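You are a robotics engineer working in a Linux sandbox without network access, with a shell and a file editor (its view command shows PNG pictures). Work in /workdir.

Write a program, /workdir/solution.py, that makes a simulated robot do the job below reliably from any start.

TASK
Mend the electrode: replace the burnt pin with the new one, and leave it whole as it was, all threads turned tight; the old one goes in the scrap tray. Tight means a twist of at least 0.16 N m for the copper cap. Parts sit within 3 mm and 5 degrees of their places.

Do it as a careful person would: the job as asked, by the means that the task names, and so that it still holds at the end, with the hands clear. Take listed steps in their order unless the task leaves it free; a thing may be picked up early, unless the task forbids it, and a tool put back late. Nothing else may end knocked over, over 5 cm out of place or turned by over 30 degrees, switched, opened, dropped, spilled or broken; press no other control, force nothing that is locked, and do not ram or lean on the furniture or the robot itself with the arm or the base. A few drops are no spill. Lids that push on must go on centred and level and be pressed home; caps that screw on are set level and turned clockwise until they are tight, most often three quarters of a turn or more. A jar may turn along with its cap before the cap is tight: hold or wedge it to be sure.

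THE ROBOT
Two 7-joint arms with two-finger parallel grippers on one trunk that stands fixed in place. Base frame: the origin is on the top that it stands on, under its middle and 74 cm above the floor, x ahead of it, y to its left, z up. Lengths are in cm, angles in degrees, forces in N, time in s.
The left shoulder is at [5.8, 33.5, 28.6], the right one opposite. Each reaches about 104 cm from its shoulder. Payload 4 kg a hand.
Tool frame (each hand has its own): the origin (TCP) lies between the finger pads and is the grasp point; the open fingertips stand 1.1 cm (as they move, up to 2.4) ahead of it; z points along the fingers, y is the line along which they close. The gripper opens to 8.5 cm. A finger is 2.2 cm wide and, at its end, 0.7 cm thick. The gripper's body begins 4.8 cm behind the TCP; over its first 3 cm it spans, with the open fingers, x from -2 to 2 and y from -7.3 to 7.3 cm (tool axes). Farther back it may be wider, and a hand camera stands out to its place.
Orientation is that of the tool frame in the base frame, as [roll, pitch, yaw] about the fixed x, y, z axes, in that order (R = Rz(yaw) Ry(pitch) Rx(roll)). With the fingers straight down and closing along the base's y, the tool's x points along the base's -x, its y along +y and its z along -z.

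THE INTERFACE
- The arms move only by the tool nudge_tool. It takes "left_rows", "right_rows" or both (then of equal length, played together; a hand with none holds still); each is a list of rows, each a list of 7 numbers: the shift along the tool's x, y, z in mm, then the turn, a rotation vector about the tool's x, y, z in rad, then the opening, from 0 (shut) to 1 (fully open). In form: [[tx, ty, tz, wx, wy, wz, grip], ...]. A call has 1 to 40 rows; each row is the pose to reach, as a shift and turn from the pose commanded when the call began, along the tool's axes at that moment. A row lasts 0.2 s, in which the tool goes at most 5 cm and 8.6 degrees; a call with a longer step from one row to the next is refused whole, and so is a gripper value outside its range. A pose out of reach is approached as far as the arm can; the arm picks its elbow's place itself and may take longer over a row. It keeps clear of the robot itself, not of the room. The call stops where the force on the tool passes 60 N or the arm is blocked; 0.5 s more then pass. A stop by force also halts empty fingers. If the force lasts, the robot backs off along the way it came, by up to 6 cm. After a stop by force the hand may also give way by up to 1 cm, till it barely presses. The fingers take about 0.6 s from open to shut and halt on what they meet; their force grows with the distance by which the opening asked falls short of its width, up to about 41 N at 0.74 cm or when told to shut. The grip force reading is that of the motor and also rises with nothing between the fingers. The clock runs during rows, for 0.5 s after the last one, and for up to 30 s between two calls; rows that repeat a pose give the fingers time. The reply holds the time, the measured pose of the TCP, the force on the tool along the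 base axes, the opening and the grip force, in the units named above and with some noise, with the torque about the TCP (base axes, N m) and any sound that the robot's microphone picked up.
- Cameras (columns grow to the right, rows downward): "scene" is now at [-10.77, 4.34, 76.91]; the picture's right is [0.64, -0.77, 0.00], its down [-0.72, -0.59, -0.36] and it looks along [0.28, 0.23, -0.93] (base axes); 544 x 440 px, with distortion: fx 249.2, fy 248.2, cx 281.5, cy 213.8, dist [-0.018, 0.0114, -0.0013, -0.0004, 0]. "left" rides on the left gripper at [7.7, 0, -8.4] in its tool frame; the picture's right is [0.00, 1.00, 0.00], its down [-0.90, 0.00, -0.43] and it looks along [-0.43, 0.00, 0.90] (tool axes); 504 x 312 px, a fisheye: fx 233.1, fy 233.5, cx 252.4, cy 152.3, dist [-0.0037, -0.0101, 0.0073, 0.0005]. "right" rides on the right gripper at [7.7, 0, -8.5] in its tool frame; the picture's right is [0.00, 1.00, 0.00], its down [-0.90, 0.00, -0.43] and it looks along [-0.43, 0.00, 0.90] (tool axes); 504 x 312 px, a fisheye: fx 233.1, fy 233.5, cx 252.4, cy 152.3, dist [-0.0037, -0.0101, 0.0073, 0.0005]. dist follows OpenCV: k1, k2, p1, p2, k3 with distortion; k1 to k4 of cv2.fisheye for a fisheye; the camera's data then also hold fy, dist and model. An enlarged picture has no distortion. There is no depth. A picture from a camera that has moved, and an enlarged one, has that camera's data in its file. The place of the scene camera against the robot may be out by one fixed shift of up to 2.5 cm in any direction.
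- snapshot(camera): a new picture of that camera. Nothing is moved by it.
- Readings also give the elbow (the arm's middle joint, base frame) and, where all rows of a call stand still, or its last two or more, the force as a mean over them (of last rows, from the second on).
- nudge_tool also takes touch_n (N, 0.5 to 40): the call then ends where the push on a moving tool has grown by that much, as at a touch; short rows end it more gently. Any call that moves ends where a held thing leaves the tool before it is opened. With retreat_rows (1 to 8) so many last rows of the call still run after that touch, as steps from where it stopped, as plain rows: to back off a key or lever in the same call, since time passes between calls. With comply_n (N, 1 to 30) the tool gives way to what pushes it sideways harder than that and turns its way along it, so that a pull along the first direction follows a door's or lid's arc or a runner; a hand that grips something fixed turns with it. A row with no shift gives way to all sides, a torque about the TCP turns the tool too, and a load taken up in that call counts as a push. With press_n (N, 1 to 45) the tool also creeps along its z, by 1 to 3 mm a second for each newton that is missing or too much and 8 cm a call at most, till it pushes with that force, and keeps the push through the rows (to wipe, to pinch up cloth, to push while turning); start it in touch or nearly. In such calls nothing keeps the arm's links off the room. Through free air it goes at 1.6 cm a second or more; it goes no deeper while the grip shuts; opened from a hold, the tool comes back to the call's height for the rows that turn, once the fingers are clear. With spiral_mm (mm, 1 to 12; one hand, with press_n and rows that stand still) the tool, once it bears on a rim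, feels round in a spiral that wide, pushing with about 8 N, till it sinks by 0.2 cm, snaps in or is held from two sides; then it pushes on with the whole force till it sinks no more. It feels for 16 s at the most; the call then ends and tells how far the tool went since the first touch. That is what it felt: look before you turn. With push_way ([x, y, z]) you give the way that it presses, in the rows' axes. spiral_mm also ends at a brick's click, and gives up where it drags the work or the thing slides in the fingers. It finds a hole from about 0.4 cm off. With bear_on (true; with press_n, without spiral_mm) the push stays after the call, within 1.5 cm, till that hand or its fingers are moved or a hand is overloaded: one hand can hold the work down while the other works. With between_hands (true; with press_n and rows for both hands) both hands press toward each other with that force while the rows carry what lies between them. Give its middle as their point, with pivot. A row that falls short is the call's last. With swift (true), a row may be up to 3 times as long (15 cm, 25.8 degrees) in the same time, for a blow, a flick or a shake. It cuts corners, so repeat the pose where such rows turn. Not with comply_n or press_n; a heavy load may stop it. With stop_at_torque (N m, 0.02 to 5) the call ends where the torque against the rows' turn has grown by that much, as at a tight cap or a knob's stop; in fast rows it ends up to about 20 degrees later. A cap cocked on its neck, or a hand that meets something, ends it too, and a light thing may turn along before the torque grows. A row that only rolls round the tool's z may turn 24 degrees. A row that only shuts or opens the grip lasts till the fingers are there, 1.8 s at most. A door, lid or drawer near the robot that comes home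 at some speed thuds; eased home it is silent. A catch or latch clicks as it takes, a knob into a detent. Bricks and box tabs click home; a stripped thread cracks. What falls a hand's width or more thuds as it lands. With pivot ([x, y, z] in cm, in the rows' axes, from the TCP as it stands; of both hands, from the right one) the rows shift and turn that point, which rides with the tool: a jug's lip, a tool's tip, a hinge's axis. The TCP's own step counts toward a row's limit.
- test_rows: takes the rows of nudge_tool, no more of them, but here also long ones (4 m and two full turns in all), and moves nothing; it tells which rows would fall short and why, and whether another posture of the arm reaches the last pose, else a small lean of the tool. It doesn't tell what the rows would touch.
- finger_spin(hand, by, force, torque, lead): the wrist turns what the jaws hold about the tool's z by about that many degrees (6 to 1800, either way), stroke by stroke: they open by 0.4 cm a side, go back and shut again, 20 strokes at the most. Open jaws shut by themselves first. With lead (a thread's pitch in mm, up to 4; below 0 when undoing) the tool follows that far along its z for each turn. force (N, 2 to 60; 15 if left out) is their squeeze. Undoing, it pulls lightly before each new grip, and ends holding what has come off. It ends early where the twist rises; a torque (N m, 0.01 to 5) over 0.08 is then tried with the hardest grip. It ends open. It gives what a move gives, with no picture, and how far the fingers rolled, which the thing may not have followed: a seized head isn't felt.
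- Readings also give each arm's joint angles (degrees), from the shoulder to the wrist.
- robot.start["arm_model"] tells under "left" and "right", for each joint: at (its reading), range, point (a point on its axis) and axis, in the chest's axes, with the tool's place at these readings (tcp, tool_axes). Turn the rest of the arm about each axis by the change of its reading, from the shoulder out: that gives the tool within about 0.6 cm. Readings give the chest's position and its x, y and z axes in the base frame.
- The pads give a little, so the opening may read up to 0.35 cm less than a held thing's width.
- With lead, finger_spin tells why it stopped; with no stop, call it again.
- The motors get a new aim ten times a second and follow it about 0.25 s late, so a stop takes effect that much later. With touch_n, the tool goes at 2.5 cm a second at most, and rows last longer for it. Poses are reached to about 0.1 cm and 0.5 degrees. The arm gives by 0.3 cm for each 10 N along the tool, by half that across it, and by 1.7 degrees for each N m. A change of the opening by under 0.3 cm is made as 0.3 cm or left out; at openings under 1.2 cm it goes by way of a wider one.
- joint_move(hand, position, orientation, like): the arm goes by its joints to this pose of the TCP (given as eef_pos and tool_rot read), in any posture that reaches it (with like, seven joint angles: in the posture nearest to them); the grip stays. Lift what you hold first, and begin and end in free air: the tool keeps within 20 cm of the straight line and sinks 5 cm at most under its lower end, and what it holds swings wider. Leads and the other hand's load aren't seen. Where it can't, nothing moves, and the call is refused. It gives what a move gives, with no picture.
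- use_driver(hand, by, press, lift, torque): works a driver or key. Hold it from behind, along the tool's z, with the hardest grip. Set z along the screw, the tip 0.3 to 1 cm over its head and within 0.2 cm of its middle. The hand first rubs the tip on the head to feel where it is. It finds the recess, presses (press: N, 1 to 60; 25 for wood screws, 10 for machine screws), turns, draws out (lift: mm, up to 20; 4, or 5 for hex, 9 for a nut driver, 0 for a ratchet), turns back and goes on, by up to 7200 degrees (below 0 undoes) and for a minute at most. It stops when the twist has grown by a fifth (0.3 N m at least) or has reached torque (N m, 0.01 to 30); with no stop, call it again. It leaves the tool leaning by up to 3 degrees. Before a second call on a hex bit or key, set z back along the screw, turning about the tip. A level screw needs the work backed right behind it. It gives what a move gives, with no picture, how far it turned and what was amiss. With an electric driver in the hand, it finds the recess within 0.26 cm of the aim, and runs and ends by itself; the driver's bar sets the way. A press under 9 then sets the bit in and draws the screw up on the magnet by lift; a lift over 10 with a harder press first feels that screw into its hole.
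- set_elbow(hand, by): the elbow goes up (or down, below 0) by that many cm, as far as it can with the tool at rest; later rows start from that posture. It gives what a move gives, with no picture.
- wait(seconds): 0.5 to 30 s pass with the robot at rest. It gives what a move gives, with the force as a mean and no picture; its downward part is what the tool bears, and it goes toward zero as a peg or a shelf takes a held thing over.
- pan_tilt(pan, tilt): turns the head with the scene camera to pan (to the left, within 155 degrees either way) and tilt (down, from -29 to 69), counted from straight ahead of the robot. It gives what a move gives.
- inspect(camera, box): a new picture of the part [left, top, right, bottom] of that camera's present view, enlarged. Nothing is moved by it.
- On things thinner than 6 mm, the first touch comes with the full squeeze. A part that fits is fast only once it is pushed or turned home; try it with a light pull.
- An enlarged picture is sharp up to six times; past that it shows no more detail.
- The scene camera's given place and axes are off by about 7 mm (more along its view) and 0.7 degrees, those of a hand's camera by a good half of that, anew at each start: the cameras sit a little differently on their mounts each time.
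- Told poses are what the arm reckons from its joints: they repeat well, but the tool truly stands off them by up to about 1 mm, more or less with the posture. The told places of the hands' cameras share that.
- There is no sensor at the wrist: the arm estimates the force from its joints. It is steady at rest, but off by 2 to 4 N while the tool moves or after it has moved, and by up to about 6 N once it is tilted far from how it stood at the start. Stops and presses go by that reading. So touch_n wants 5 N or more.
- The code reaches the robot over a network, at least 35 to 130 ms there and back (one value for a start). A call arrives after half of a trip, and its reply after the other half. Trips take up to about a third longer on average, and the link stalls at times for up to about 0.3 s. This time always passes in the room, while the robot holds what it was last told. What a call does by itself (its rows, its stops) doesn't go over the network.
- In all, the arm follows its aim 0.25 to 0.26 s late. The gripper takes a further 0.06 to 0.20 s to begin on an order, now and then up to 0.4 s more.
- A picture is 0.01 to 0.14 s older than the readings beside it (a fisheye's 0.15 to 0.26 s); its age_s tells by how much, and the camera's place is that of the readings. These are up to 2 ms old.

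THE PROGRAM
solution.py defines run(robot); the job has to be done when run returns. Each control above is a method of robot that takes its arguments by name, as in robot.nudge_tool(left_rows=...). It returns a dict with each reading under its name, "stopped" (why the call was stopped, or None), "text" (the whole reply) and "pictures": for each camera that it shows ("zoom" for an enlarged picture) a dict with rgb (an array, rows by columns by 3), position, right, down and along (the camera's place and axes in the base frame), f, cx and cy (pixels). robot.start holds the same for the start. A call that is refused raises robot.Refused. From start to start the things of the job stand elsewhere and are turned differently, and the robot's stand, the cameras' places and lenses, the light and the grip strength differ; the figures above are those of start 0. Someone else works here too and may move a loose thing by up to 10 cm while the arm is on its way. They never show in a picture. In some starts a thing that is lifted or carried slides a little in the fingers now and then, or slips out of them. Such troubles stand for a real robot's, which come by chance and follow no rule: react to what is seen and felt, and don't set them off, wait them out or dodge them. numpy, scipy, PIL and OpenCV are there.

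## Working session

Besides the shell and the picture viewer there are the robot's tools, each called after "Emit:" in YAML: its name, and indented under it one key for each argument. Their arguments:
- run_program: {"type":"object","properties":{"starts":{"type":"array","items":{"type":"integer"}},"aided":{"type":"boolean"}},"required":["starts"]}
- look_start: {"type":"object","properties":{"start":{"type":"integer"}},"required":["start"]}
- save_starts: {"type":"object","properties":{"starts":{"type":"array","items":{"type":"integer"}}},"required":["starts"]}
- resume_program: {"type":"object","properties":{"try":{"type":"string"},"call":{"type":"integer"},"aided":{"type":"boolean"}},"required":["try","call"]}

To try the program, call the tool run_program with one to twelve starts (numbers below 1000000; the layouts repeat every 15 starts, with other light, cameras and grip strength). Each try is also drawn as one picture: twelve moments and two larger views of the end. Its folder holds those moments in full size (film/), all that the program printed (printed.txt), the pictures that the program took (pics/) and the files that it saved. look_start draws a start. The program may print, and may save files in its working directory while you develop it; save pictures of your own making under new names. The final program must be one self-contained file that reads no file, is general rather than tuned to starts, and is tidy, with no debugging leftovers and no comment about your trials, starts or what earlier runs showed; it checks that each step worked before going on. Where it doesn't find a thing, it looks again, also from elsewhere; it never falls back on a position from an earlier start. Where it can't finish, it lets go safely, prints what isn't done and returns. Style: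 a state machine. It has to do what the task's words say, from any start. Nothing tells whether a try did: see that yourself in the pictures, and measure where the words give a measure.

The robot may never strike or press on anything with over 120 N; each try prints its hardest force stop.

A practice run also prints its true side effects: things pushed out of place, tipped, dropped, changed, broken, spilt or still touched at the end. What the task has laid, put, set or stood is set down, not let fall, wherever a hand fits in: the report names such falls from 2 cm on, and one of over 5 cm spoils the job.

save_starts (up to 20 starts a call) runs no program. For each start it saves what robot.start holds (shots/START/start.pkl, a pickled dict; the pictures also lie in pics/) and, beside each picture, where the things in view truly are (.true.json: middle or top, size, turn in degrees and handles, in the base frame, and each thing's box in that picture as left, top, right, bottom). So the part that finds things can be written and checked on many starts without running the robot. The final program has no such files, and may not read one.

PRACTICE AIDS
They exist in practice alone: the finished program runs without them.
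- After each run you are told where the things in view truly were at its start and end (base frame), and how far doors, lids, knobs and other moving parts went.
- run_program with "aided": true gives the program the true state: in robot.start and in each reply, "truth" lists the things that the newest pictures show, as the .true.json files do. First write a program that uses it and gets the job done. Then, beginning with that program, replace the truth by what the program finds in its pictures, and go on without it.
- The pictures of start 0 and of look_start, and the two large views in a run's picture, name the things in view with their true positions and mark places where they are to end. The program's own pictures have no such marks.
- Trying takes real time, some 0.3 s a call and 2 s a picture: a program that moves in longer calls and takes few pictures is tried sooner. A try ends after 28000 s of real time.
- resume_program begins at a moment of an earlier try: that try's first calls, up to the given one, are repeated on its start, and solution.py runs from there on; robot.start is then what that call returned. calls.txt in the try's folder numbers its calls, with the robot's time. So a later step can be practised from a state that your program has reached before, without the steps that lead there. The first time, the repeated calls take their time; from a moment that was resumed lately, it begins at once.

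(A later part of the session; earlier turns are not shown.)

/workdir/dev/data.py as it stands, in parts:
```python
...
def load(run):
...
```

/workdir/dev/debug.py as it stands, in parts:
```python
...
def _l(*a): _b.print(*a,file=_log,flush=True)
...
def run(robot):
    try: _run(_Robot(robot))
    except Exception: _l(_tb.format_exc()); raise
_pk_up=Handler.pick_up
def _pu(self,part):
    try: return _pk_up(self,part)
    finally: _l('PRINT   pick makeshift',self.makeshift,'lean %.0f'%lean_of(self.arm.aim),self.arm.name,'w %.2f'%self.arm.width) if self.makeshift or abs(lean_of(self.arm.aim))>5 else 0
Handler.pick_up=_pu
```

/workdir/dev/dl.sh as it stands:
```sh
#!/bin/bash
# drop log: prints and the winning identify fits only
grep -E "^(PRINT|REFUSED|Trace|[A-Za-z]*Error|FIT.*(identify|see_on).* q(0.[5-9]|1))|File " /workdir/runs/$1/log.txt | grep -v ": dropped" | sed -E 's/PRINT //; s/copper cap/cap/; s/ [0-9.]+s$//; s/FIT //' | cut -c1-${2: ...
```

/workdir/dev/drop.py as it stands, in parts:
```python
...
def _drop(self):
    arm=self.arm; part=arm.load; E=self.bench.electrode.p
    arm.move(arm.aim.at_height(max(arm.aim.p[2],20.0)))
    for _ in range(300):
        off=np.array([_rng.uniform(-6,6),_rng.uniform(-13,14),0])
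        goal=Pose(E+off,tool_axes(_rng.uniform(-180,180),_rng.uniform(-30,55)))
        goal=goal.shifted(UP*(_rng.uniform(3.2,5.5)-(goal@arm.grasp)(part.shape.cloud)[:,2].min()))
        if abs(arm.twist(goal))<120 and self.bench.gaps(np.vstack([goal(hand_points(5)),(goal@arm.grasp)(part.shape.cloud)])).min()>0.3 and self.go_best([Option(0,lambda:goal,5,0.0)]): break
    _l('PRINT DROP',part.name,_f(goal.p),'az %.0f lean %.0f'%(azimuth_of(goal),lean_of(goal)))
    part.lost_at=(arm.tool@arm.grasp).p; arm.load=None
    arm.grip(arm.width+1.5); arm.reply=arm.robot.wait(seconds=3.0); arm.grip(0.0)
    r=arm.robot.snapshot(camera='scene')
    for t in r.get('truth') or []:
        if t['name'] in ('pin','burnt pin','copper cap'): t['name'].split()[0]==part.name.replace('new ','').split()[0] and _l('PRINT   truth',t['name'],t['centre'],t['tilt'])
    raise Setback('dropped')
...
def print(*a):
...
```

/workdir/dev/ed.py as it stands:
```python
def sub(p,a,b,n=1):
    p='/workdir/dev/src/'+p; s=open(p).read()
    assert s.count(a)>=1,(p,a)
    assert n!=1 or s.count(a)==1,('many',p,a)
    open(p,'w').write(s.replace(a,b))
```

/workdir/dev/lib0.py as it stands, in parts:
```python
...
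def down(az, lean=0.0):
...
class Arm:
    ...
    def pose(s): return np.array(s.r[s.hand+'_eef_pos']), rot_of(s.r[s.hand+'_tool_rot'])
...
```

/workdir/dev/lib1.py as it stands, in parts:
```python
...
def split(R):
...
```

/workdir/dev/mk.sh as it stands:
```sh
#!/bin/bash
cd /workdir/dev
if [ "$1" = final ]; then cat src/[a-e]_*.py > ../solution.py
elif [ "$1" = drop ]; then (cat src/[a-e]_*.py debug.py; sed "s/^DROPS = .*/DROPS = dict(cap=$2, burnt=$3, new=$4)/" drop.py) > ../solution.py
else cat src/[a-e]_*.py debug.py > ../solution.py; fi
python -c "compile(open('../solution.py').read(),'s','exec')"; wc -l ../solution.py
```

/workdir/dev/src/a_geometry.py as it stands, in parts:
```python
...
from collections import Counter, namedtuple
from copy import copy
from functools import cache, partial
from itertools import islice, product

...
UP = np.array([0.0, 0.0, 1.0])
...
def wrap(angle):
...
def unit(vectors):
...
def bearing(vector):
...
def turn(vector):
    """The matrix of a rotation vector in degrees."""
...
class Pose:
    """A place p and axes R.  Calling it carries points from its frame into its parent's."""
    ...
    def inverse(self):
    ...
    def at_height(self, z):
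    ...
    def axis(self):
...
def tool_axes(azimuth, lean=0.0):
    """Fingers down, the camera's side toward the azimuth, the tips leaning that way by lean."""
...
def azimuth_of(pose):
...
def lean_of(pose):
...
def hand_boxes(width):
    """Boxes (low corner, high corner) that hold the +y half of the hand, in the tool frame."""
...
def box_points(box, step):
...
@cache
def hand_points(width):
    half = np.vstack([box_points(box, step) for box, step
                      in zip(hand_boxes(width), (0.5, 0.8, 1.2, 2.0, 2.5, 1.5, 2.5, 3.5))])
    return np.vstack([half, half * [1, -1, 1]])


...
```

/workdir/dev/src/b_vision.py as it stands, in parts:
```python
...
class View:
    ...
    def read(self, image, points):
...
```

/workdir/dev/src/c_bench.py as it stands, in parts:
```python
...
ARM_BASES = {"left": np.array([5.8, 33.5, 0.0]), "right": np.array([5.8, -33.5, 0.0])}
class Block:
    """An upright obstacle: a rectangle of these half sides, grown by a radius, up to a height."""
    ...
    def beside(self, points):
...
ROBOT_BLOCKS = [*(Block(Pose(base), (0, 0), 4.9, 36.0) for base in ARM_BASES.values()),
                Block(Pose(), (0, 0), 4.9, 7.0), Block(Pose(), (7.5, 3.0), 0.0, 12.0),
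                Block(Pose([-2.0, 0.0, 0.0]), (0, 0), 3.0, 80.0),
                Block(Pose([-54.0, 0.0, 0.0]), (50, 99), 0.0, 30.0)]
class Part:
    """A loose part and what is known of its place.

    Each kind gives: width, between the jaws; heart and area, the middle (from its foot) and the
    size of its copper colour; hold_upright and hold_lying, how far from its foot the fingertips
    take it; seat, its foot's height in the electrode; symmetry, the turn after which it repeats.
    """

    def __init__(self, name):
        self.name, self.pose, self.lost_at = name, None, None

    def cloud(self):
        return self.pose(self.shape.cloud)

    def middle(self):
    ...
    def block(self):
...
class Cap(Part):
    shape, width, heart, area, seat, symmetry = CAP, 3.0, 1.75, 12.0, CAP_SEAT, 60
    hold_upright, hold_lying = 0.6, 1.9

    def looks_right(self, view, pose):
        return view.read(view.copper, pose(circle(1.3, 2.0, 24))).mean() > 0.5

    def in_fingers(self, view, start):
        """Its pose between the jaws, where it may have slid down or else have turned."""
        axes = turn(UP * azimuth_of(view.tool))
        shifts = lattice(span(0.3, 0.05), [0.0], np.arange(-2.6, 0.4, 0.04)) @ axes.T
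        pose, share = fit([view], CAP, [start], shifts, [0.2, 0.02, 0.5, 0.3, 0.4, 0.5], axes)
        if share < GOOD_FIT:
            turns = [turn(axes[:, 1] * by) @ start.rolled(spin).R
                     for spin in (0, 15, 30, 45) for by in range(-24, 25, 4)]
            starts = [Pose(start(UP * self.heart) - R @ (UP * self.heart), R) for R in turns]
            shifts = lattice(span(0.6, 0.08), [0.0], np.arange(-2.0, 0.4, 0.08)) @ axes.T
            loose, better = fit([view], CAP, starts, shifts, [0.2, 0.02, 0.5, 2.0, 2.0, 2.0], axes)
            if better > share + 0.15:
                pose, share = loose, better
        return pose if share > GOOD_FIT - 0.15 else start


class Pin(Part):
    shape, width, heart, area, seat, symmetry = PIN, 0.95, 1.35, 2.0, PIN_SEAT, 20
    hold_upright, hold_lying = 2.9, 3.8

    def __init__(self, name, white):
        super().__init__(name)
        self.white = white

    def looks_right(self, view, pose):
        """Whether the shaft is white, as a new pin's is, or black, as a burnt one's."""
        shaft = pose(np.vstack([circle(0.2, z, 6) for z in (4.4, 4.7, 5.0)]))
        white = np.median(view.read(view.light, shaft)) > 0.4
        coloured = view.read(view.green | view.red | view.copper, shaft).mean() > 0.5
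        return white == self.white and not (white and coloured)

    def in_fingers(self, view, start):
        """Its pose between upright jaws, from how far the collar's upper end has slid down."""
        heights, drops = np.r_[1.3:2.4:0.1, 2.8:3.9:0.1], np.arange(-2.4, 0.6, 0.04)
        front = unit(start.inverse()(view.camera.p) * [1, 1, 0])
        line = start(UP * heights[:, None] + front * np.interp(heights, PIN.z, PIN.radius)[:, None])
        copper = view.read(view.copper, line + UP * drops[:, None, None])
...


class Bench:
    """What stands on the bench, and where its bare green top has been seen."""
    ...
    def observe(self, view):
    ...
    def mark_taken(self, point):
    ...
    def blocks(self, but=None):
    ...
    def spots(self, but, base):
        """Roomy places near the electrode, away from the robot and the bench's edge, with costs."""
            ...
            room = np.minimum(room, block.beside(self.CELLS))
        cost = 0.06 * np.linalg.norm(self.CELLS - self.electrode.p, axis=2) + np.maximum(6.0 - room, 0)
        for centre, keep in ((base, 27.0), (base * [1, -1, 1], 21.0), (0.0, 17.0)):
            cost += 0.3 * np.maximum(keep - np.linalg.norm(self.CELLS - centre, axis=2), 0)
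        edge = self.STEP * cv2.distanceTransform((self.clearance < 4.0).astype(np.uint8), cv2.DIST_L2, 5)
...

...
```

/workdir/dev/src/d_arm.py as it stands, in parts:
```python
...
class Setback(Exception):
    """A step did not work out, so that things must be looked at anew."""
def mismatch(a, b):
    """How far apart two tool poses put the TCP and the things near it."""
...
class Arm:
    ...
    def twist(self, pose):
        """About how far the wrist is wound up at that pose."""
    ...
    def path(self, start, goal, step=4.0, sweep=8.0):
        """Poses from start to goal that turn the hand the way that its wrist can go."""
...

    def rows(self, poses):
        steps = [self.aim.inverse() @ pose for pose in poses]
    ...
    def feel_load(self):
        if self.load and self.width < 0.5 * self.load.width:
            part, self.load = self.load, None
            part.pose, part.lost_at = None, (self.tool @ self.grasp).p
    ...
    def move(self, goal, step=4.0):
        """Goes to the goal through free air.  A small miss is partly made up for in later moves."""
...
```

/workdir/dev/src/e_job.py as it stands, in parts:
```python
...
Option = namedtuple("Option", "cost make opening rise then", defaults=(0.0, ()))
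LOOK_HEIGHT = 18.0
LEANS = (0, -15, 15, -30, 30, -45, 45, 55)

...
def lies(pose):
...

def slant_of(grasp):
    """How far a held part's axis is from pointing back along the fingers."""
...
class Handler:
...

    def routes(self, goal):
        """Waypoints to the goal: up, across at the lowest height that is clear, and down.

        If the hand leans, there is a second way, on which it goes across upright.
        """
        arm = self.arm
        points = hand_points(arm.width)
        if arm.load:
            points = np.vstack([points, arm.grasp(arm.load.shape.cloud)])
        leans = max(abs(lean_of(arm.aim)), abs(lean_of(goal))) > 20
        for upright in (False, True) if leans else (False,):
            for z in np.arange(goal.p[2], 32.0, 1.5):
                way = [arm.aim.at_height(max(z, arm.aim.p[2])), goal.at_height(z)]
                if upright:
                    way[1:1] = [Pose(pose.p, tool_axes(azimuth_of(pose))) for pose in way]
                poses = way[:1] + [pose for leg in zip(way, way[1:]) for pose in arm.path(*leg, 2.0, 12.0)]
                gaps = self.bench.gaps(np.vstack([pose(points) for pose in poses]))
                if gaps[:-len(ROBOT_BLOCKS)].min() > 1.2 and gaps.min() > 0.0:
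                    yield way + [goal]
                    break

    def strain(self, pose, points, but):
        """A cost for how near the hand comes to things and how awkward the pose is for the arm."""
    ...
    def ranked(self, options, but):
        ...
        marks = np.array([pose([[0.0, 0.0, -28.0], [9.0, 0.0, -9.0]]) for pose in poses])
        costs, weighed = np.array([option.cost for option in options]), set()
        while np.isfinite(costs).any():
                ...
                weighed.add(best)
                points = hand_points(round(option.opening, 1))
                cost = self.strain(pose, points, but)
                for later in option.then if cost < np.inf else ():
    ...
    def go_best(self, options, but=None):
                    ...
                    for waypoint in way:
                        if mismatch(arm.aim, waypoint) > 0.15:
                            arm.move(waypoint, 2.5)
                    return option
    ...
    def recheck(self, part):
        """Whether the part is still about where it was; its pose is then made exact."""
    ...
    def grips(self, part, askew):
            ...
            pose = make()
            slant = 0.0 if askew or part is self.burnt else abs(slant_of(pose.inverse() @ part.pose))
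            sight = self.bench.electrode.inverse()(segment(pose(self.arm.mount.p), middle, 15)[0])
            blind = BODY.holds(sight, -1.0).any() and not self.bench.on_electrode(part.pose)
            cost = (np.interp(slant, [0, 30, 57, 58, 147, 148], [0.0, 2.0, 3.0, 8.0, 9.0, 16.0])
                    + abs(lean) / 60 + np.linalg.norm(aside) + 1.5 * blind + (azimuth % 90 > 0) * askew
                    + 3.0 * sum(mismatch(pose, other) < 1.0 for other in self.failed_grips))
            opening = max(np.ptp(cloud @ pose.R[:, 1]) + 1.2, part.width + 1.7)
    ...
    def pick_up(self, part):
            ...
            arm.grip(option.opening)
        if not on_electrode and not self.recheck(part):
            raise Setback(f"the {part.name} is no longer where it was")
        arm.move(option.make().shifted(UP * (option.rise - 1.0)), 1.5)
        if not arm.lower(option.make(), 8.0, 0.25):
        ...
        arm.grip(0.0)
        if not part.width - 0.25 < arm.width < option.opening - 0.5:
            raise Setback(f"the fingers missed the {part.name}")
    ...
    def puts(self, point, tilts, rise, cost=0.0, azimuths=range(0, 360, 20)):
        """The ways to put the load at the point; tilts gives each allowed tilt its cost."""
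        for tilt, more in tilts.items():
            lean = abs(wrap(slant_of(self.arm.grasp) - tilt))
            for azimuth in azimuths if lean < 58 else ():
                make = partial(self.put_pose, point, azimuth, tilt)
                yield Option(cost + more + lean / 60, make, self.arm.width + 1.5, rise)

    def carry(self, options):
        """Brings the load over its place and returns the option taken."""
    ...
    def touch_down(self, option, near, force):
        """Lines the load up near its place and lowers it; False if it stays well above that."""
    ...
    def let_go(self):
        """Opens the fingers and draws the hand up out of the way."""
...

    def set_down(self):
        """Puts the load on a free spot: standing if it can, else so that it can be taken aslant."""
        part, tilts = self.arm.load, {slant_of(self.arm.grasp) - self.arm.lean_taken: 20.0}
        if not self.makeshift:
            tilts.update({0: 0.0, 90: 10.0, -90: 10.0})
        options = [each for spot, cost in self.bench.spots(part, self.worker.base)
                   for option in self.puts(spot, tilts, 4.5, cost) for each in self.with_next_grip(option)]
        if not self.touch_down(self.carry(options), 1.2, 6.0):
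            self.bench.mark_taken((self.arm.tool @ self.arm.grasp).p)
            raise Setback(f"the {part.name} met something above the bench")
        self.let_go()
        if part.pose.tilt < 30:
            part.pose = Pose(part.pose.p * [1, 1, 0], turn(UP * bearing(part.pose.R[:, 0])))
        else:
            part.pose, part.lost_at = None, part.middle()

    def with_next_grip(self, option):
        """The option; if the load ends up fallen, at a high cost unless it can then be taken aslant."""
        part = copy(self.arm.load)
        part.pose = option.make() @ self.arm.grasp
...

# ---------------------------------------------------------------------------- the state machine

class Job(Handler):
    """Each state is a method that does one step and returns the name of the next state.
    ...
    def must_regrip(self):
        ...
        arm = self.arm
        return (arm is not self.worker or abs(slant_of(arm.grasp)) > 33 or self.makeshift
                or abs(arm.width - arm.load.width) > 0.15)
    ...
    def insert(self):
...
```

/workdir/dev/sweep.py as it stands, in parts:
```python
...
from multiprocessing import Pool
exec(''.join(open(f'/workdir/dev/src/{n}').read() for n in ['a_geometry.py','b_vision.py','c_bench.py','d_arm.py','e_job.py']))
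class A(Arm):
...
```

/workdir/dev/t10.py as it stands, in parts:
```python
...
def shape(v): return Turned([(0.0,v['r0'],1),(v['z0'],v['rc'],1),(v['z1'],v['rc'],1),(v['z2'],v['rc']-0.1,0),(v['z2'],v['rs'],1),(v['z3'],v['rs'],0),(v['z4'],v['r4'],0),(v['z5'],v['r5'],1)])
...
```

```bash
cd /workdir/dev; cat > /tmp/e6.py <<'EOF'
import sys; sys.path.insert(0,'/workdir/dev')
from ed import sub
s=open('/workdir/dev/src/e_job.py').read()
a=s.index('    def routes(self, goal):'); b=s.index('    def strain(')
s=s[:a]+'''    def routes(self, goal):
        """Waypoints to the goal: up, across at the lowest height that is clear, and down.

        The first way goes straight across, the second upright and round the front of the robot.
        """
        arm = self.arm
        points = hand_points(round(arm.width, 1))
        if arm.load:
            points = np.vstack([points, arm.grasp(arm.load.shape.cloud)])
        for detour in (False, True):
            for z in np.arange(goal.p[2], 32.0, 1.5):
                way = [arm.aim.at_height(max(z, arm.aim.p[2])), goal.at_height(z)]
                if detour:
                    first, last = (Pose(pose.p, tool_axes(azimuth_of(pose))) for pose in way)
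                    way[1:1] = [first, arm.halfway(first, last), last]
                poses = way[:1] + [pose for leg in pairwise(way) for pose in arm.path(*leg, 2.0, 12.0)]
                gaps = self.bench.gaps(np.vstack([pose(points) for pose in poses]))
                if gaps[:-len(ROBOT_BLOCKS)].min() > 1.2 and gaps.min() > 0.0:
                    yield way + [goal]
                    break

'''+s[b:]
a=s.index('    def set_down(self):'); b=s.index('# ---------------------------------------------------------------------------- the state')
s=s[:a]+'''    def set_down(self):
        """Puts the load on a free spot: standing if it can, else so that it can be taken aslant."""
        arm, part, options = self.arm, self.arm.load, []
        tilts = {slant_of(arm.grasp) - arm.lean_taken: 16.0, **({} if self.makeshift else part.rests)}
        for spot, cost in self.bench.spots(part, self.worker.base):
            for option in self.puts(spot, tilts, 4.5, cost):
                inward = (option.make() @ arm.grasp).axis @ unit(self.worker.base - spot)
                options.append(option._replace(cost=option.cost + 3.0 * inward ** 2))
        if not self.touch_down(self.carry(options), 1.2, 6.0):
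            self.bench.mark_taken((arm.tool @ arm.grasp).p)
            raise Setback(f"the {part.name} met something above the bench")
        self.let_go()
        if part.pose.tilt < 10:
            part.pose = Pose(part.pose.p * [1, 1, 0], turn(UP * bearing(part.pose.R[:, 0])))
        else:
            part.pose, part.lost_at = None, part.middle()


'''+s[b:]
open('/workdir/dev/src/e_job.py','w').write(s)
sub('a_geometry.py','from copy import copy\n','')
sub('a_geometry.py','islice, product','islice, pairwise, product')
sub('d_arm.py','''    def rows(self, poses):''','''    def halfway(self, start, goal):
        """An upright pose between the two that keeps clear of the arm's own base and of the mast."""
        place = (start.p + goal.p) / 2
        place[0] = max(place[0], 20.0)
        away = (place - self.base) * [1, 1, 0]
        place += unit(away) * max(32.0 - np.linalg.norm(away), 0.0)
        return Pose(place, tool_axes(bearing(away) + (self.twist(start) + self.twist(goal)) / 2))

    def rows(self, poses):''')
sub('e_job.py','np.array([option.cost for option in options]), set()','np.array([option.cost for option in options], float), set()')
sub('e_job.py','''                points = hand_points(round(option.opening, 1))
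''','''                points = hand_points(round(option.opening, 1), but.width if but else None)
''')
sub('a_geometry.py','''def hand_points(width):
    half = np.vstack([box_points(box, step) for box, step
                      in zip(hand_boxes(width), (0.5, 0.8, 1.2, 2.0, 2.5, 1.5, 2.5, 3.5))])
''','''def hand_points(width, shut=None):
    """Points that fill the hand at that opening, and the room that its fingers sweep to shut."""
    boxes = hand_boxes(width)
    boxes[0, 0, 1] = (shut or width) / 2
    half = np.vstack([box_points(box, step) for box, step
                      in zip(boxes, (0.4, 0.8, 1.2, 2.0, 2.5, 1.5, 2.5, 3.5))])
''')
sub('e_job.py','''                        if mismatch(arm.aim, waypoint) > 0.15:
                            arm.move(waypoint, 2.5)''','''                        if mismatch(arm.aim, waypoint) > 0.15:
                            arm.move(waypoint, 1.5 if waypoint is way[-1] else 2.5)''')
sub('e_job.py','LEANS = (0, -15, 15, -30, 30, -45, 45, 55)','LEANS = (0, -15, 15, -35, 30, 45, 55)')
sub('e_job.py','''def slant_of(grasp):''','''def lean_cost(lean):
    """A cost for leaning the hand so far at the bench, which its camera or its wrist then nears."""
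    return np.interp(wrap(lean), [-46, -36, 0, 46, 58], [3.0, 0.8, 0.0, 0.8, 1.5], np.inf, np.inf)


def slant_of(grasp):''')
sub('e_job.py','''            slant = 0.0 if askew or part is self.burnt else abs(slant_of(pose.inverse() @ part.pose))
''','''            slant = 0.0 if askew or part is self.burnt else slant_of(pose.inverse() @ part.pose)
            later = min(16.0, *(more + lean_cost(slant - tilt) for tilt, more in part.rests.items()))
''')
sub('e_job.py','''            cost = (np.interp(slant, [0, 30, 57, 58, 147, 148], [0.0, 2.0, 3.0, 8.0, 9.0, 16.0])
                    + abs(lean) / 60 + np.linalg.norm(aside) + 1.5 * blind + (azimuth % 90 > 0) * askew
''','''            cost = (lean_cost(lean) + later + min(abs(slant), 40.0) / 25 + 1.5 * blind
                    + np.linalg.norm(aside) + (askew and azimuth % 90 > 0)
''')
sub('e_job.py','''            lean = abs(wrap(slant_of(self.arm.grasp) - tilt))
            for azimuth in azimuths if lean < 58 else ():
                make = partial(self.put_pose, point, azimuth, tilt)
                yield Option(cost + more + lean / 60, make, self.arm.width + 1.5, rise)
''','''            total = cost + more + lean_cost(slant_of(self.arm.grasp) - tilt)
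            for azimuth in azimuths if total < np.inf else ():
                yield Option(total, partial(self.put_pose, point, azimuth, tilt), self.arm.width + 1.5, rise)
''')
sub('e_job.py','''        if not on_electrode and not self.recheck(part):
            raise Setback(f"the {part.name} is no longer where it was")
        if mismatch''','''        if not on_electrode and lean_of(arm.aim) > -20 and not self.recheck(part):
            raise Setback(f"the {part.name} is no longer where it was")
        if mismatch''')
sub('e_job.py','abs(slant_of(arm.grasp)) > 33','abs(slant_of(arm.grasp)) > 37')
sub('c_bench.py','''    hold_upright, hold_lying = 0.6, 1.9
''','''    hold_upright, hold_lying = 0.6, 1.9
    rests = {0: 0.0, 20: 1.5, -20: 1.5, 90: 8.0, -90: 8.0, 120: 8.5, -120: 8.5}
''')
sub('c_bench.py','''    hold_upright, hold_lying = 2.9, 3.8
''','''    hold_upright, hold_lying = 2.9, 3.8
    rests = {0: 0.0, 90: 8.0, -90: 8.0}
''')
sub('c_bench.py','''take it; seat, its foot's height in the electrode; symmetry, the turn after which it repeats.
''','''take it; seat, its foot's height in the electrode; symmetry, the turn after which it repeats;
    rests, the tilts at which it can be let go, with a cost for the work that is then left.
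''')
sub('c_bench.py','''        cost = 0.06 * np.linalg.norm(self.CELLS - self.electrode.p, axis=2) + np.maximum(6.0 - room, 0)
''','''        cost = 0.06 * np.linalg.norm(self.CELLS - self.electrode.p, axis=2) + np.maximum(6.0 - room, 0)
        cost += 0.5 * np.maximum(9.0 - self.CELLS[..., 0], 0) + np.maximum(np.abs(self.CELLS[..., 1]) - 28.0, 0)
''')
EOF
python /tmp/e6.py; ./mk.sh drop 5 0 0; python names.py; sed -i 's/Option(0,lambda/Option(0.,lambda/' drop.py
cat > /tmp/t2.py <<'EOF'
import sys,pickle
sys.argv=['','cap']
exec(open('/workdir/dev/sweep.py').read().split('def one')[0])
for E,w,pin in [((14.5,18),'right',(22,20.7)),((14.5,8),'right',(18.5,1.3)),((14.5,8),'right',(23.6,20.3)),((19.5,23),'right',(14.7,25.6)),((14.5,-2),'left',(2.7,10.7)),((14.5,3),'left',(23.7,1.1))]:
    cap,burnt,new=Cap('c'),Pin('b',0),Pin('n',1); b=Bench([cap,burnt,new]); E=np.array([*E,0.]); b.electrode=Pose(E); b.tray=Pose(E+[1,-16,0]); new.pose=Pose([*pin,0])
    stand=Block(Pose(E+[2,15,0]),(2.5,4.5),0,1.6)
    b.bare=(stand.beside(b.CELLS)>0.3)&(b.CELLS[...,0]<E[0]+13)&(b.CELLS[...,0]>-8); b.clearance=b.STEP*cv2.distanceTransform((~b.bare).astype(np.uint8),cv2.DIST_L2,5)
    k=b.bare; 
    print(E[:2],w); 
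    b.observe(types.SimpleNamespace(read=lambda *a:np.zeros(k.shape),green=0))
    print('  ',[(tuple(p[:2].round(1).tolist()),round(float(c),1)) for p,c in b.spots(cap,ARM_BASES[w])][:6])
EOF
python /tmp/t2.py; sed -n '/def spots/,/def electrode_shadow/p' src/c_bench.py; sed -n '/def observe/,/def mark/p' src/c_bench.py
```

```text
1724 ../solution.py
undefined {}
unused []
attr? []
[14.5 18. ] right
   [((20.0, -10.5), 4.5), ((23.0, 15.5), 4.8), ((16.0, -10.5), 5.1), ((15.5, 3.5), 5.4), ((23.0, 11.5), 5.5), ((21.5, -14.5), 5.5)]
[14.5  8. ] right
   [((23.0, 8.0), 4.8), ((23.0, 4.0), 4.9), ((23.0, 12.0), 4.9), ((23.0, 16.0), 5.0), ((15.5, -7.0), 5.1), ((23.0, 20.0), 5.7)]
[14.5  8. ] right
   [((23.0, 8.0), 4.8), ((23.0, 4.0), 4.9), ((23.0, 12.0), 4.9), ((15.5, -7.0), 5.1), ((22.0, 16.0), 5.5), ((24.0, 0.0), 5.9)]
[19.5 23. ] right
   [((9.5, 13.0), 4.0), ((19.5, -5.5), 4.5), ((23.5, -5.5), 4.5), ((15.5, -7.0), 4.6), ((21.5, -9.0), 4.7), ((9.5, 17.0), 4.7)]
[14.5 -2. ] left
   [((23.0, -2.0), 4.8), ((23.0, -6.0), 4.9), ((23.0, 2.0), 4.9), ((23.0, 6.0), 5.0), ((15.5, -16.5), 5.5), ((23.0, 10.0), 5.7)]
[14.5  3. ] left
   [((23.0, 6.5), 4.9), ((23.0, 10.5), 5.0), ((15.5, -11.5), 5.1), ((23.0, -3.5), 5.5), ((21.5, -25.5), 5.6), ((23.5, 14.5), 6.0)]
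    def spots(self, but, base):
        """Roomy places near the electrode, away from the robot and the bench's edge, with costs."""
        room = self.STEP * cv2.distanceTransform(self.bare.astype(np.uint8), cv2.DIST_L2, 5)
        for block in self.blocks(but):
            room = np.minimum(room, block.beside(self.CELLS))
        cost = 0.06 * np.linalg.norm(self.CELLS - self.electrode.p, axis=2) + np.maximum(6.0 - room, 0)
        cost += 0.5 * np.maximum(9.0 - self.CELLS[..., 0], 0) + np.maximum(np.abs(self.CELLS[..., 1]) - 28.0, 0)
        for centre, keep in ((base, 27.0), (base * [1, -1, 1], 21.0), (0.0, 17.0)):
            cost += 0.3 * np.maximum(keep - np.linalg.norm(self.CELLS - centre, axis=2), 0)
        edge = self.STEP * cv2.distanceTransform((self.clearance < 4.0).astype(np.uint8), cv2.DIST_L2, 5)
        cost += 0.2 * np.maximum(14.0 - edge, 0)
        cost[room < 2.5] = np.inf
        for _ in range(10):
            best = np.unravel_index(np.argmin(cost), cost.shape)
            if np.isfinite(cost[best]):
                yield self.CELLS[best], cost[best]
            cost[np.linalg.norm(self.CELLS - self.CELLS[best], axis=2) < 4.0] = np.inf

    def electrode_shadow(self, view):
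    def observe(self, view):
        self.bare |= view.read(view.green, self.CELLS) > 0.9
        known = self.bare.copy()
        for pose, half in ((self.electrode, PLATE), (self.tray, TRAY)):
            if pose:
                known |= Block(pose, half, 1.5, 0.0).beside(self.CELLS) < 0
        self.clearance = self.STEP * cv2.distanceTransform(known.astype(np.uint8), cv2.DIST_L2, 5)

    def mark_taken(self, point):
```

```bash
cd /workdir/dev; cat > /tmp/e7.py <<'EOF'
import sys; sys.path.insert(0,'/workdir/dev')
from ed import sub
sub('c_bench.py','''    def observe(self, view):''','''    def depth(self, cells):
        """How far each of the marked cells lies inside their region."""
        return self.STEP * cv2.distanceTransform(cells.astype(np.uint8), cv2.DIST_L2, 5)

    def observe(self, view):''')
sub('c_bench.py','self.clearance = self.STEP * cv2.distanceTransform(known.astype(np.uint8), cv2.DIST_L2, 5)','self.clearance = self.depth(known)')
s=open('/workdir/dev/src/c_bench.py').read()
a=s.index('        room = self.STEP * cv2'); b=s.index('        cost[room < 2.5] = np.inf')
s=s[:a]+'''        room = np.min([self.depth(self.bare), *(block.beside(self.CELLS) for block in self.blocks(but))], 0)
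        from_edge = self.depth(self.depth(self.clearance == 0) < 4.0) - 4.0
        cost = 0.06 * np.linalg.norm(self.CELLS - self.electrode.p, axis=2)
        for distance, keep, weight in (
                (room, 6.0, 1.0), (from_edge, 14.0, 0.2), (self.CELLS[..., 0], 9.0, 0.5),
                (np.linalg.norm(self.CELLS, axis=2), 17.0, 0.3), (-np.abs(self.CELLS[..., 1]), -28.0, 1.0),
                (np.linalg.norm(self.CELLS - base, axis=2), 27.0, 0.3),
                (np.linalg.norm(self.CELLS - base * [1, -1, 1], axis=2), 21.0, 0.3)):
            cost += weight * np.maximum(keep - distance, 0.0)
'''+s[b:]
open('/workdir/dev/src/c_bench.py','w').write(s)
EOF
python /tmp/e7.py; sed -i 's/&(b.CELLS\[...,0\]>-8);/\&(b.CELLS[...,0]>-8)\&(Block(b.tray,TRAY,0,0).beside(b.CELLS)>0.3);/' /tmp/t2.py; python /tmp/t2.py;  ./mk.sh drop 5 0 0
```

```text
[14.5 18. ] right
   [((13.5, -10.5), 2.6), ((17.5, -10.5), 3.0), ((21.5, -10.5), 3.5), ((9.5, -10.5), 3.7), ((11.5, -14.0), 3.9), ((15.5, -14.0), 4.0)]
[14.5  8. ] right
   [((8.0, 19.5), 3.3), ((5.0, 16.5), 4.0), ((23.0, 8.0), 4.0), ((4.5, 12.5), 4.0), ((23.0, 4.0), 4.1), ((23.0, 12.0), 4.1)]
[14.5  8. ] right
   [((8.0, 19.5), 3.3), ((5.0, 16.5), 4.0), ((23.0, 8.0), 4.0), ((4.5, 12.5), 4.0), ((23.0, 4.0), 4.1), ((23.0, 12.0), 4.1)]
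[19.5 23. ] right
   [((9.5, 13.0), 1.2), ((18.0, -5.5), 1.7), ((9.5, 17.0), 1.9), ((18.0, -9.5), 2.0), ((14.5, -7.5), 2.1), ((9.5, 9.0), 2.2)]
[14.5 -2. ] left
   [((9.0, 9.0), 3.7), ((23.0, -2.0), 4.0), ((8.5, 13.0), 4.1), ((23.0, -6.0), 4.1), ((23.0, 2.0), 4.1), ((23.0, 6.0), 4.2)]
[14.5  3. ] left
   [((8.0, 14.5), 3.8), ((23.0, 6.5), 4.1), ((23.0, 10.5), 4.2), ((4.5, -12.5), 4.5), ((21.5, -25.5), 4.5), ((17.5, -25.5), 4.7)]
1728 ../solution.py
```

```bash
cd /workdir/dev; python - <<'EOF'
s=open('debug.py').read()
s=s.replace('''    except Exception: _l(_tb.format_exc()); raise
''','''    except Exception: _l(_tb.format_exc()); raise
    j=_last['job']
    try:
        robot.pan_tilt(pan=0,tilt=-29)
        for a in j.arms:
            if a is not j.arm: a.robot=robot; a.move(Pose([48,-58*a.side,40],tool_axes(0,80)))
    except Exception as e: _l('end',e)
_ji=Job.__init__
def _init(self,robot): _ji(self,robot); _last['job']=self
Job.__init__=_init
''')
open('debug.py','w').write(s)
EOF
./mk.sh drop 5 0 0
```

```text
1737 ../solution.py
```

Emit:
run_program:
  starts: [2,6,10,14]
  aided: true

```text
start 2: the program ran to its end; ended at 1156 s after 837 calls; force stops 0; side effects: none; picture: runs/028_start2/film.png
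truly, at the start (base frame, cm): pin middle [19.6, 3.3, 2.8], turned -126.0 degrees; copper cap middle [14.5, 8.0, 8.5], turned 90.0 degrees; burnt pin middle [14.5, 8.0, 9.1], turned 90.0 degrees; scrap top [15.5, -8.0, 0.4], turned 90.0 degrees; scrap tray middle [15.5, -8.0, 1.4], turned 90.0 degrees; pin stand middle [16.5, 23.0, 0.8], turned 90.0 degrees
truly, at the end (base frame, cm): pin middle [19.4, 1.4, 0.7], turned 1.0 degrees; copper cap middle [10.1, 19.5, 1.5], turned 91.0 degrees; burnt pin middle [14.5, 8.0, 9.1], turned 90.0 degrees; scrap top [15.5, -8.0, 0.4], turned 90.0 degrees; pin stand middle [16.5, 23.0, 0.8], turned 90.0 degrees; electrode leaflet middle [-22.1, 11.3, 13.3], turned 84.0 degrees; scrap tray middle [15.5, -8.0, 1.4], turned 90.0 degrees
Not finished: the burnt pin is not in the scrap tray; the ne

start 6: the program ran to its end; ended at 748 s after 484 calls; force stops 0; side effects: none; picture: runs/028_start6/film.png
truly, at the start (base frame, cm): pin middle [8.8, 20.4, 2.8], turned 164.0 degrees; copper cap middle [14.5, 18.0, 8.5], turned 90.0 degrees; burnt pin middle [14.5, 18.0, 9.1], turned 90.0 degrees; scrap top [15.5, 2.0, 0.4], turned 90.0 degrees; scrap tray middle [15.5, 2.0, 1.4], turned 90.0 degrees; pin stand middle [16.5, 33.0, 0.8], turned 90.0 degrees
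truly, at the end (base frame, cm): pin middle [8.8, 20.4, 2.8], turned 164.0 degrees; copper cap middle [14.5, 18.0, 8.9], turned -90.0 degrees; burnt pin middle [14.5, 18.0, 9.1], turned 90.0 degrees; scrap top [15.6, 1.4, 0.4], turned 89.0 degrees; pin stand middle [16.6, 33.2, 0.8], turned 90.0 degrees; scrap tray middle [15.6, 1.4, 1.4], turned 89.0 degrees; electrode leaflet middle [-14.4, 29.2, 13.3], turned 100.0 degrees
truly, parts that move: sample box lid flap turns from 90 (shut) to 0 (open) degrees: 0 at the start, 0 to 0 on the way, 0 at the end; sample box right lid wing turns from 90 (shut) to 0 (open) degrees: 0 at the start, 0 to 0 on the way, 0 at the end; sample box right back ear turns from 90 (shut) to 0 (open) degrees: 0 at the start, 0 to 0 on the way, 0 at the end; sample box right side turns from 90 (shut) to 0 (open) degrees: 0 at the start, 0 to 0 on the way, 0 at the end; sample box lid turns from 90 (shut) to 0 (open) degrees: -0 at the start, -0 to -0 on the way, -0 at the end; sample box back wall turns from 90 (shut) to 0 (open) degrees: -0 at the start, -0 to -0 on the way, -0 at the end; sample box right front ear turns from 90 (shut) to 0 (open) degrees: 0 at the start, 0 to 0 on the way, 0 at the end; sample box left lid wing turns from 90 (shut) to 0 (open) degrees: 0 at the start, 0 to 0 on the way, 0 at the end
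Done: the new pin is in, the cap is tight and the burnt pin

start 10: the program ran to its end; ended at 269 s after 169 calls; force stops 0; side effects: le cap is still touched; picture: runs/028_start10/film.png
truly, at the start (base frame, cm): pin middle [24.2, 19.8, 2.8], turned -9.0 degrees; copper cap middle [19.5, 23.0, 8.5], turned 90.0 degrees; burnt pin middle [19.5, 23.0, 9.1], turned 90.0 degrees; scrap top [20.5, 7.0, 0.4], turned 90.0 degrees; scrap tray middle [20.5, 7.0, 1.4], turned 90.0 degrees; pin stand middle [21.5, 38.0, 0.8], turned 90.0 degrees
truly, at the end (base frame, cm): pin middle [24.2, 19.8, 2.8], turned -9.0 degrees; copper cap middle [23.3, 9.9, 21.0], turned 13.0 degrees; burnt pin middle [19.5, 23.0, 9.1], turned 90.0 degrees; scrap top [20.5, 7.0, 0.4], turned 90.0 degrees; scrap tray middle [20.5, 7.0, 1.4], turned 90.0 degrees; pin stand middle [21.5, 38.0, 0.8], turned 90.0 degrees; electrode leaflet middle [-12.2, 28.2, 13.3], turned 84.0 degrees
Not finished: the burnt pin is not in the scrap tray; the ne

start 14: the program ran to its end; ended at 234 s after 177 calls; force stops 0; side effects: le cap on the floor; picture: runs/028_start14/film.png
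truly, at the start (base frame, cm): pin middle [23.7, 1.1, 2.8], turned 21.0 degrees; copper cap middle [14.5, 3.0, 8.5], turned 90.0 degrees; burnt pin middle [14.5, 3.0, 9.1], turned 90.0 degrees; scrap top [15.5, -13.0, 0.4], turned 90.0 degrees; scrap tray middle [15.5, -13.0, 1.4], turned 90.0 degrees; pin stand middle [16.5, 18.0, 0.8], turned 90.0 degrees
truly, at the end (base frame, cm): pin middle [23.7, 1.1, 2.8], turned 21.0 degrees; copper cap middle [-17.8, -4.5, -72.5], turned 96.0 degrees; burnt pin middle [14.5, 3.0, 9.1], turned 90.0 degrees; scrap top [15.5, -13.0, 0.4], turned 90.0 degrees; pin stand middle [16.5, 18.0, 0.8], turned 90.0 degrees; scrap tray middle [15.5, -13.0, 1.4], turned 90.0 degrees
truly, parts that move: sample box right lid wing turns from 90 (shut) to 0 (open) degrees: 0 at the start, 0 to 0 on the way, 0 at the end; sample box lid flap turns from 90 (shut) to 0 (open) degrees: 0 at the start, 0 to 0 on the way, 0 at the end; sample box right back ear turns from 90 (shut) to 0 (open) degrees: 0 at the start, 0 to 0 on the way, 0 at the end; sample box lid turns from 90 (shut) to 0 (open) degrees: -0 at the start, -0 to -0 on the way, -0 at the end; sample box back wall turns from 90 (shut) to 0 (open) degrees: -0 at the start, -0 to -0 on the way, -0 at the end
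Not finished: the burnt pin is not in the scrap tray; the ne
```

```bash
cd /workdir; for s in 2 6 10 14; do echo == $s; dev/dl.sh 028_start$s 100 | awk '/DROP/{c=1} c' | grep -v ^DROP; done
```

```text
== 2
  truth cap [12.2, 23.2, 1.8] 0
9 identify CAP q0.92 [12.15 23.37 0.00] tilt 0.0 yaw 34  ERR [-0.05 0.17 -0.05] tilt 0 cap
  pick makeshift True lean 15 right w 3.44
  truth cap [24.3, 14.5, 1.5] 90
17 identify CAP q0.85 [22.82 14.03 1.51] tilt 89.9 yaw 112  ERR [0.15 0.18 0.01] tilt 90 cap
  pick makeshift False lean -15 right w 3.44
22 identify CAP q0.88 [8.71 19.56 0.00] tilt 0.0 yaw 50  ERR [0.01 -0.04 -0.05] tilt 0 cap
  truth cap [18.6, 0.0, 3.2] 61
29 identify CAP q0.51 [19.16 1.18 4.13] tilt 159.7 yaw -0  ERR [0.41 0.59 -0.71] tilt 61 cap
  pick makeshift True lean -15 right w 4.96
take_cap: the cap is no longer where it was
  pick makeshift True lean 15 right w 4.96
take_cap: the cap is no longer where it was
  pick makeshift True lean -0 right w 3.17
37 identify CAP q0.88 [9.67 20.55 1.49] tilt 90.0 yaw 53  ERR [-0.04 -0.01 -0.01] tilt 90 cap
  pick makeshift True lean 0 right w 4.04
41 identify CAP q0.84 [5.99 13.26 1.50] tilt 90.2 yaw -72  ERR [0.13 0.12 -0.01] tilt 90 cap
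47 identify CAP q0.86 [10.43 19.58 1.52] tilt 90.2 yaw -90  ERR [0.18 0.07 0.01] tilt 90 cap
53 identify CAP q0.86 [10.45 19.67 1.50] tilt 90.2 yaw -90  ERR [0.10 0.06 -0.01] tilt 90 cap
59 identify CAP q0.84 [6.41 12.62 1.49] tilt 90.2 yaw -90  ERR [0.16 0.11 -0.01] tilt 90 cap
65 identify CAP q0.87 [6.47 12.64 1.51] tilt 90.2 yaw -89  ERR [0.22 0.12 0.00] tilt 90 cap
71 identify CAP q0.86 [6.44 12.67 1.51] tilt 90.2 yaw -90  ERR [0.19 0.16 0.01] tilt 90 cap
77 identify CAP q0.84 [6.40 12.60 1.49] tilt 90.2 yaw -90  ERR [0.15 0.10 -0.01] tilt 90 cap
83 identify CAP q0.86 [6.42 12.63 1.50] tilt 90.2 yaw -89  ERR [0.17 0.11 -0.01] tilt 90 cap
89 identify CAP q0.84 [6.44 12.58 1.51] tilt 90.2 yaw -90  ERR [0.19 0.09 0.01] tilt 90 cap
95 identify CAP q0.86 [6.46 12.66 1.51] tilt 90.2 yaw -90  ERR [0.21 0.15 0.00] tilt 90 cap
101 identify CAP q0.85 [6.48 12.66 1.50] tilt 90.2 yaw -90  ERR [0.13 0.16 -0.01] tilt 90 cap
take_cap: the cap slipped out of the fingers
105 identify CAP q0.81 [6.83 11.70 1.49] tilt 90.2 yaw -94  ERR [0.18 0.11 -0.01] tilt 90 cap
111 identify CAP q0.85 [6.44 12.65 1.51] tilt 90.2 yaw -90  ERR [0.19 0.13 0.01] tilt 90 cap
117 identify CAP q0.84 [6.40 12.66 1.52] tilt 90.2 yaw -90  ERR [0.15 0.15 0.02] tilt 90 cap
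123 identify CAP q0.85 [6.44 12.59 1.51] tilt 90.2 yaw -90  ERR [0.19 0.09 -0.00] tilt 90 cap
put_cap: the cap slipped out of the fingers
128 identify CAP q0.84 [6.88 11.18 1.49] tilt 90.2 yaw -109  ERR [0.23 0.15 -0.02] tilt 90 cap
  pick makeshift False lean 15 right w 3.44
134 identify CAP q0.91 [10.21 19.38 1.50] tilt 90.1 yaw -90  ERR [-0.04 -0.01 0.00] tilt 90 cap
140 identify CAP q0.92 [10.23 19.51 1.51] tilt 90.1 yaw -90  ERR [-0.02 0.00 0.00] tilt 90 cap
146 identify CAP q0.92 [10.27 19.52 1.49] tilt 90.1 yaw -90  ERR [0.02 0.01 -0.01] tilt 90 cap
152 identify CAP q0.91 [10.21 19.52 1.50] tilt 90.1 yaw -90  ERR [-0.04 0.01 0.00] tilt 90 cap
158 identify CAP q0.91 [10.19 19.55 1.50] tilt 90.1 yaw -90  ERR [-0.06 -0.06 0.00] tilt 90 cap
164 identify CAP q0.92 [10.23 19.53 1.51] tilt 90.1 yaw -90  ERR [-0.02 0.02 0.00] tilt 90 cap
170 identify CAP q0.91 [10.23 19.48 1.50] tilt 90.1 yaw -90  ERR [-0.02 -0.02 -0.01] tilt 90 cap
176 identify CAP q0.91 [10.26 19.51 1.49] tilt 90.1 yaw -90  ERR [0.01 0.01 -0.01] tilt 90 cap
182 identify CAP q0.91 [10.23 19.52 1.50] tilt 90.2 yaw -90  ERR [-0.02 0.03 -0.00] tilt 90 cap
188 identify CAP q0.91 [10.20 19.54 1.50] tilt 90.1 yaw -90  ERR [-0.05 -0.06 0.00] tilt 90 cap
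194 identify CAP q0.92 [10.31 19.54 1.50] tilt 90.1 yaw -90  ERR [-0.04 -0.05 -0.01] tilt 90 cap
  pick makeshift False lean -15 right w 1.88
take_cap: the right arm was stopped: stopped in row 8 (right hand): the held thing left the tool; th
While stopping: the cap slipped out of the fingers
Not finished: the burnt pin is not in the scrap tray; the new pin is not in the electrode; the cap i
== 6
  truth cap [20.7, 10.9, 1.5] 90
11 identify CAP q0.88 [20.22 9.30 1.50] tilt 90.0 yaw 162  ERR [0.07 0.06 0.00] tilt 90 cap
  pick makeshift True lean -0 right w 4.07
15 identify CAP q0.90 [16.17 -11.00 1.49] tilt 90.0 yaw 66  ERR [0.17 -0.02 -0.01] tilt 90 cap
  pick makeshift False lean 55 right w 3.44
20 identify CAP q0.87 [13.48 -10.51 0.00] tilt 0.0 yaw 10  ERR [0.08 -0.01 -0.05] tilt 0 cap
  truth cap [16.9, 30.1, 3.4] 0
25 identify CAP q0.92 [16.82 30.08 1.60] tilt 0.0 yaw 8  ERR [-0.08 -0.02 -0.05] tilt 0 cap
  pick makeshift False lean 30 right w 3.00
  truth cap [17.7, 1.6, 1.9] 90
30 identify CAP q0.87 [18.17 -0.07 1.90] tilt 90.1 yaw -169  ERR [0.13 0.05 0.00] tilt 90 cap
  pick makeshift True lean -0 right w 3.49
34 identify CAP q0.90 [15.25 -10.86 1.50] tilt 90.0 yaw -100  ERR [0.13 0.03 0.00] tilt 90 cap
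  pick makeshift False lean -15 right w 3.44
39 identify CAP q0.88 [13.62 -10.53 0.00] tilt 0.0 yaw 50  ERR [0.02 0.07 -0.05] tilt 0 cap
  truth cap [11.8, 27.7, 1.5] 90
44 identify CAP q0.93 [12.41 26.10 1.52] tilt 90.0 yaw -161  ERR [0.04 0.05 0.02] tilt 90 cap
take_cap: the right arm fell short of its aim
  pick makeshift True lean -35 left w 2.60
take_cap: the fingers missed the cap
51 identify CAP q0.81 [13.87 26.13 1.52] tilt 90.0 yaw -132  ERR [0.07 -0.00 0.02] tilt 90 cap
  pick makeshift True lean 0 right w 4.68
  pick makeshift True lean -35 left w 3.44
55 identify CAP q0.88 [21.33 -11.81 1.49] tilt 90.1 yaw -127  ERR [0.14 0.05 -0.01] tilt 90 cap
  pick makeshift False lean 30 right w 3.44
60 identify CAP q0.88 [20.06 -10.34 0.00] tilt 0.0 yaw 10  ERR [0.06 0.06 -0.05] tilt 0 cap
  truth cap [16.7, 9.0, 4.5] 12
67 identify CAP q0.90 [16.60 8.61 1.61] tilt 59.3 yaw 178  ERR [0.11 0.01 0.01] tilt 59 cap
  pick makeshift False lean 30 right w 3.44
73 identify CAP q0.92 [21.39 -12.03 1.49] tilt 90.2 yaw -130  ERR [0.06 0.10 -0.02] tilt 90 cap
  pick makeshift False lean -15 right w 3.44
78 identify CAP q0.88 [20.13 -11.03 0.00] tilt 0.0 yaw 51  ERR [0.03 0.07 -0.05] tilt 0 cap
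85 see_on_electrode CAP q0.91 [14.53 18.07 7.16] tilt 0.1 yaw 60  ERR [0.03 0.06 0.01] tilt 0 cap
Done: the new pin is in, the cap is tight and the burnt pin lies in the scrap tray.
== 10
  truth cap [22.4, 10.8, 2.2] 0
9 identify CAP q0.89 [22.27 10.72 0.40] tilt 0.0 yaw 32  ERR [-0.13 -0.08 -0.05] tilt 0 cap
  pick makeshift True lean 30 right w 2.45
take_cap: the fingers missed the cap
  pick makeshift True lean 15 right w 2.52
take_cap: the fingers missed the cap
  pick makeshift True lean 30 right w 2.52
take_cap: the fingers missed the cap
  pick makeshift True lean 45 right w 4.75
take_cap: the hand met something on its way down to the cap
  pick makeshift True lean -0 right w 2.52
take_cap: the fingers missed the cap
Not finished: the burnt pin is not in the scrap tray; the new pin is not in the electrode; the cap i
== 14
  truth cap [-17.8, -4.5, -72.5] 90
take_cap: the cap is nowhere to be seen
take_cap: the cap is nowhere to be seen
Not finished: the burnt pin is not in the scrap tray; the new pin is not in the electrode; the cap i
```

```bash
cd /workdir/dev; grep -v "^      off" ../runs/028_start10/log.txt | grep -B5 -m1 "missed" | cut -c1-140; cat > /tmp/e8.py <<'EOF'
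import sys; sys.path.insert(0,'/workdir/dev')
from ed import sub
sub('e_job.py','''                inward = (option.make() @ arm.grasp).axis @ unit(self.worker.base - spot)
                options.append(option._replace(cost=option.cost + 3.0 * inward ** 2))
''','''                pose = option.make() @ arm.grasp
                options.append(option._replace(cost=option.cost + 4.0 * lies(pose) * (1.0 - pose.axis[0])))
''')
sub('e_job.py','''"""Puts the load on a free spot: standing if it can, else so that it can be taken aslant."""''',
'''"""Puts the load on a free spot: standing if it can, else with its top toward the open front."""''')
sub('e_job.py','if not part.width - 0.25 < arm.width <','if not 0.75 * part.width < arm.width <')
sub('d_arm.py','''        if self.load and self.width < 0.5 * self.load.width:
''','''        if self.load and (self.width < 0.5 * self.load.width or "left the tool" in self.reply["text"]):
''')
EOF
python /tmp/e8.py; ./mk.sh drop 0 2 3
```

```text
  107 t163 nudge r[21.39 9.84 5.27] az31.9 ln30.1 F[-1 1 -2] Tz0.18 w4.75 gf0 touch_n 
  108 inspect
FIT 11 recheck CAP q0.92 [22.27 10.76 0.40] tilt 0.0 yaw 32  ERR [-0.13 -0.04 -0.05] tilt 0 copper cap 0.3s
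  109 t165 nudge r[21.42 9.79 5.30] az31.9 ln30.1 F[1 2 -0] Tz0.16 w2.45 gf42 
PRINT   pick makeshift True lean 30 right w 2.45
PRINT take_cap: the fingers missed the copper cap
1737 ../solution.py
```

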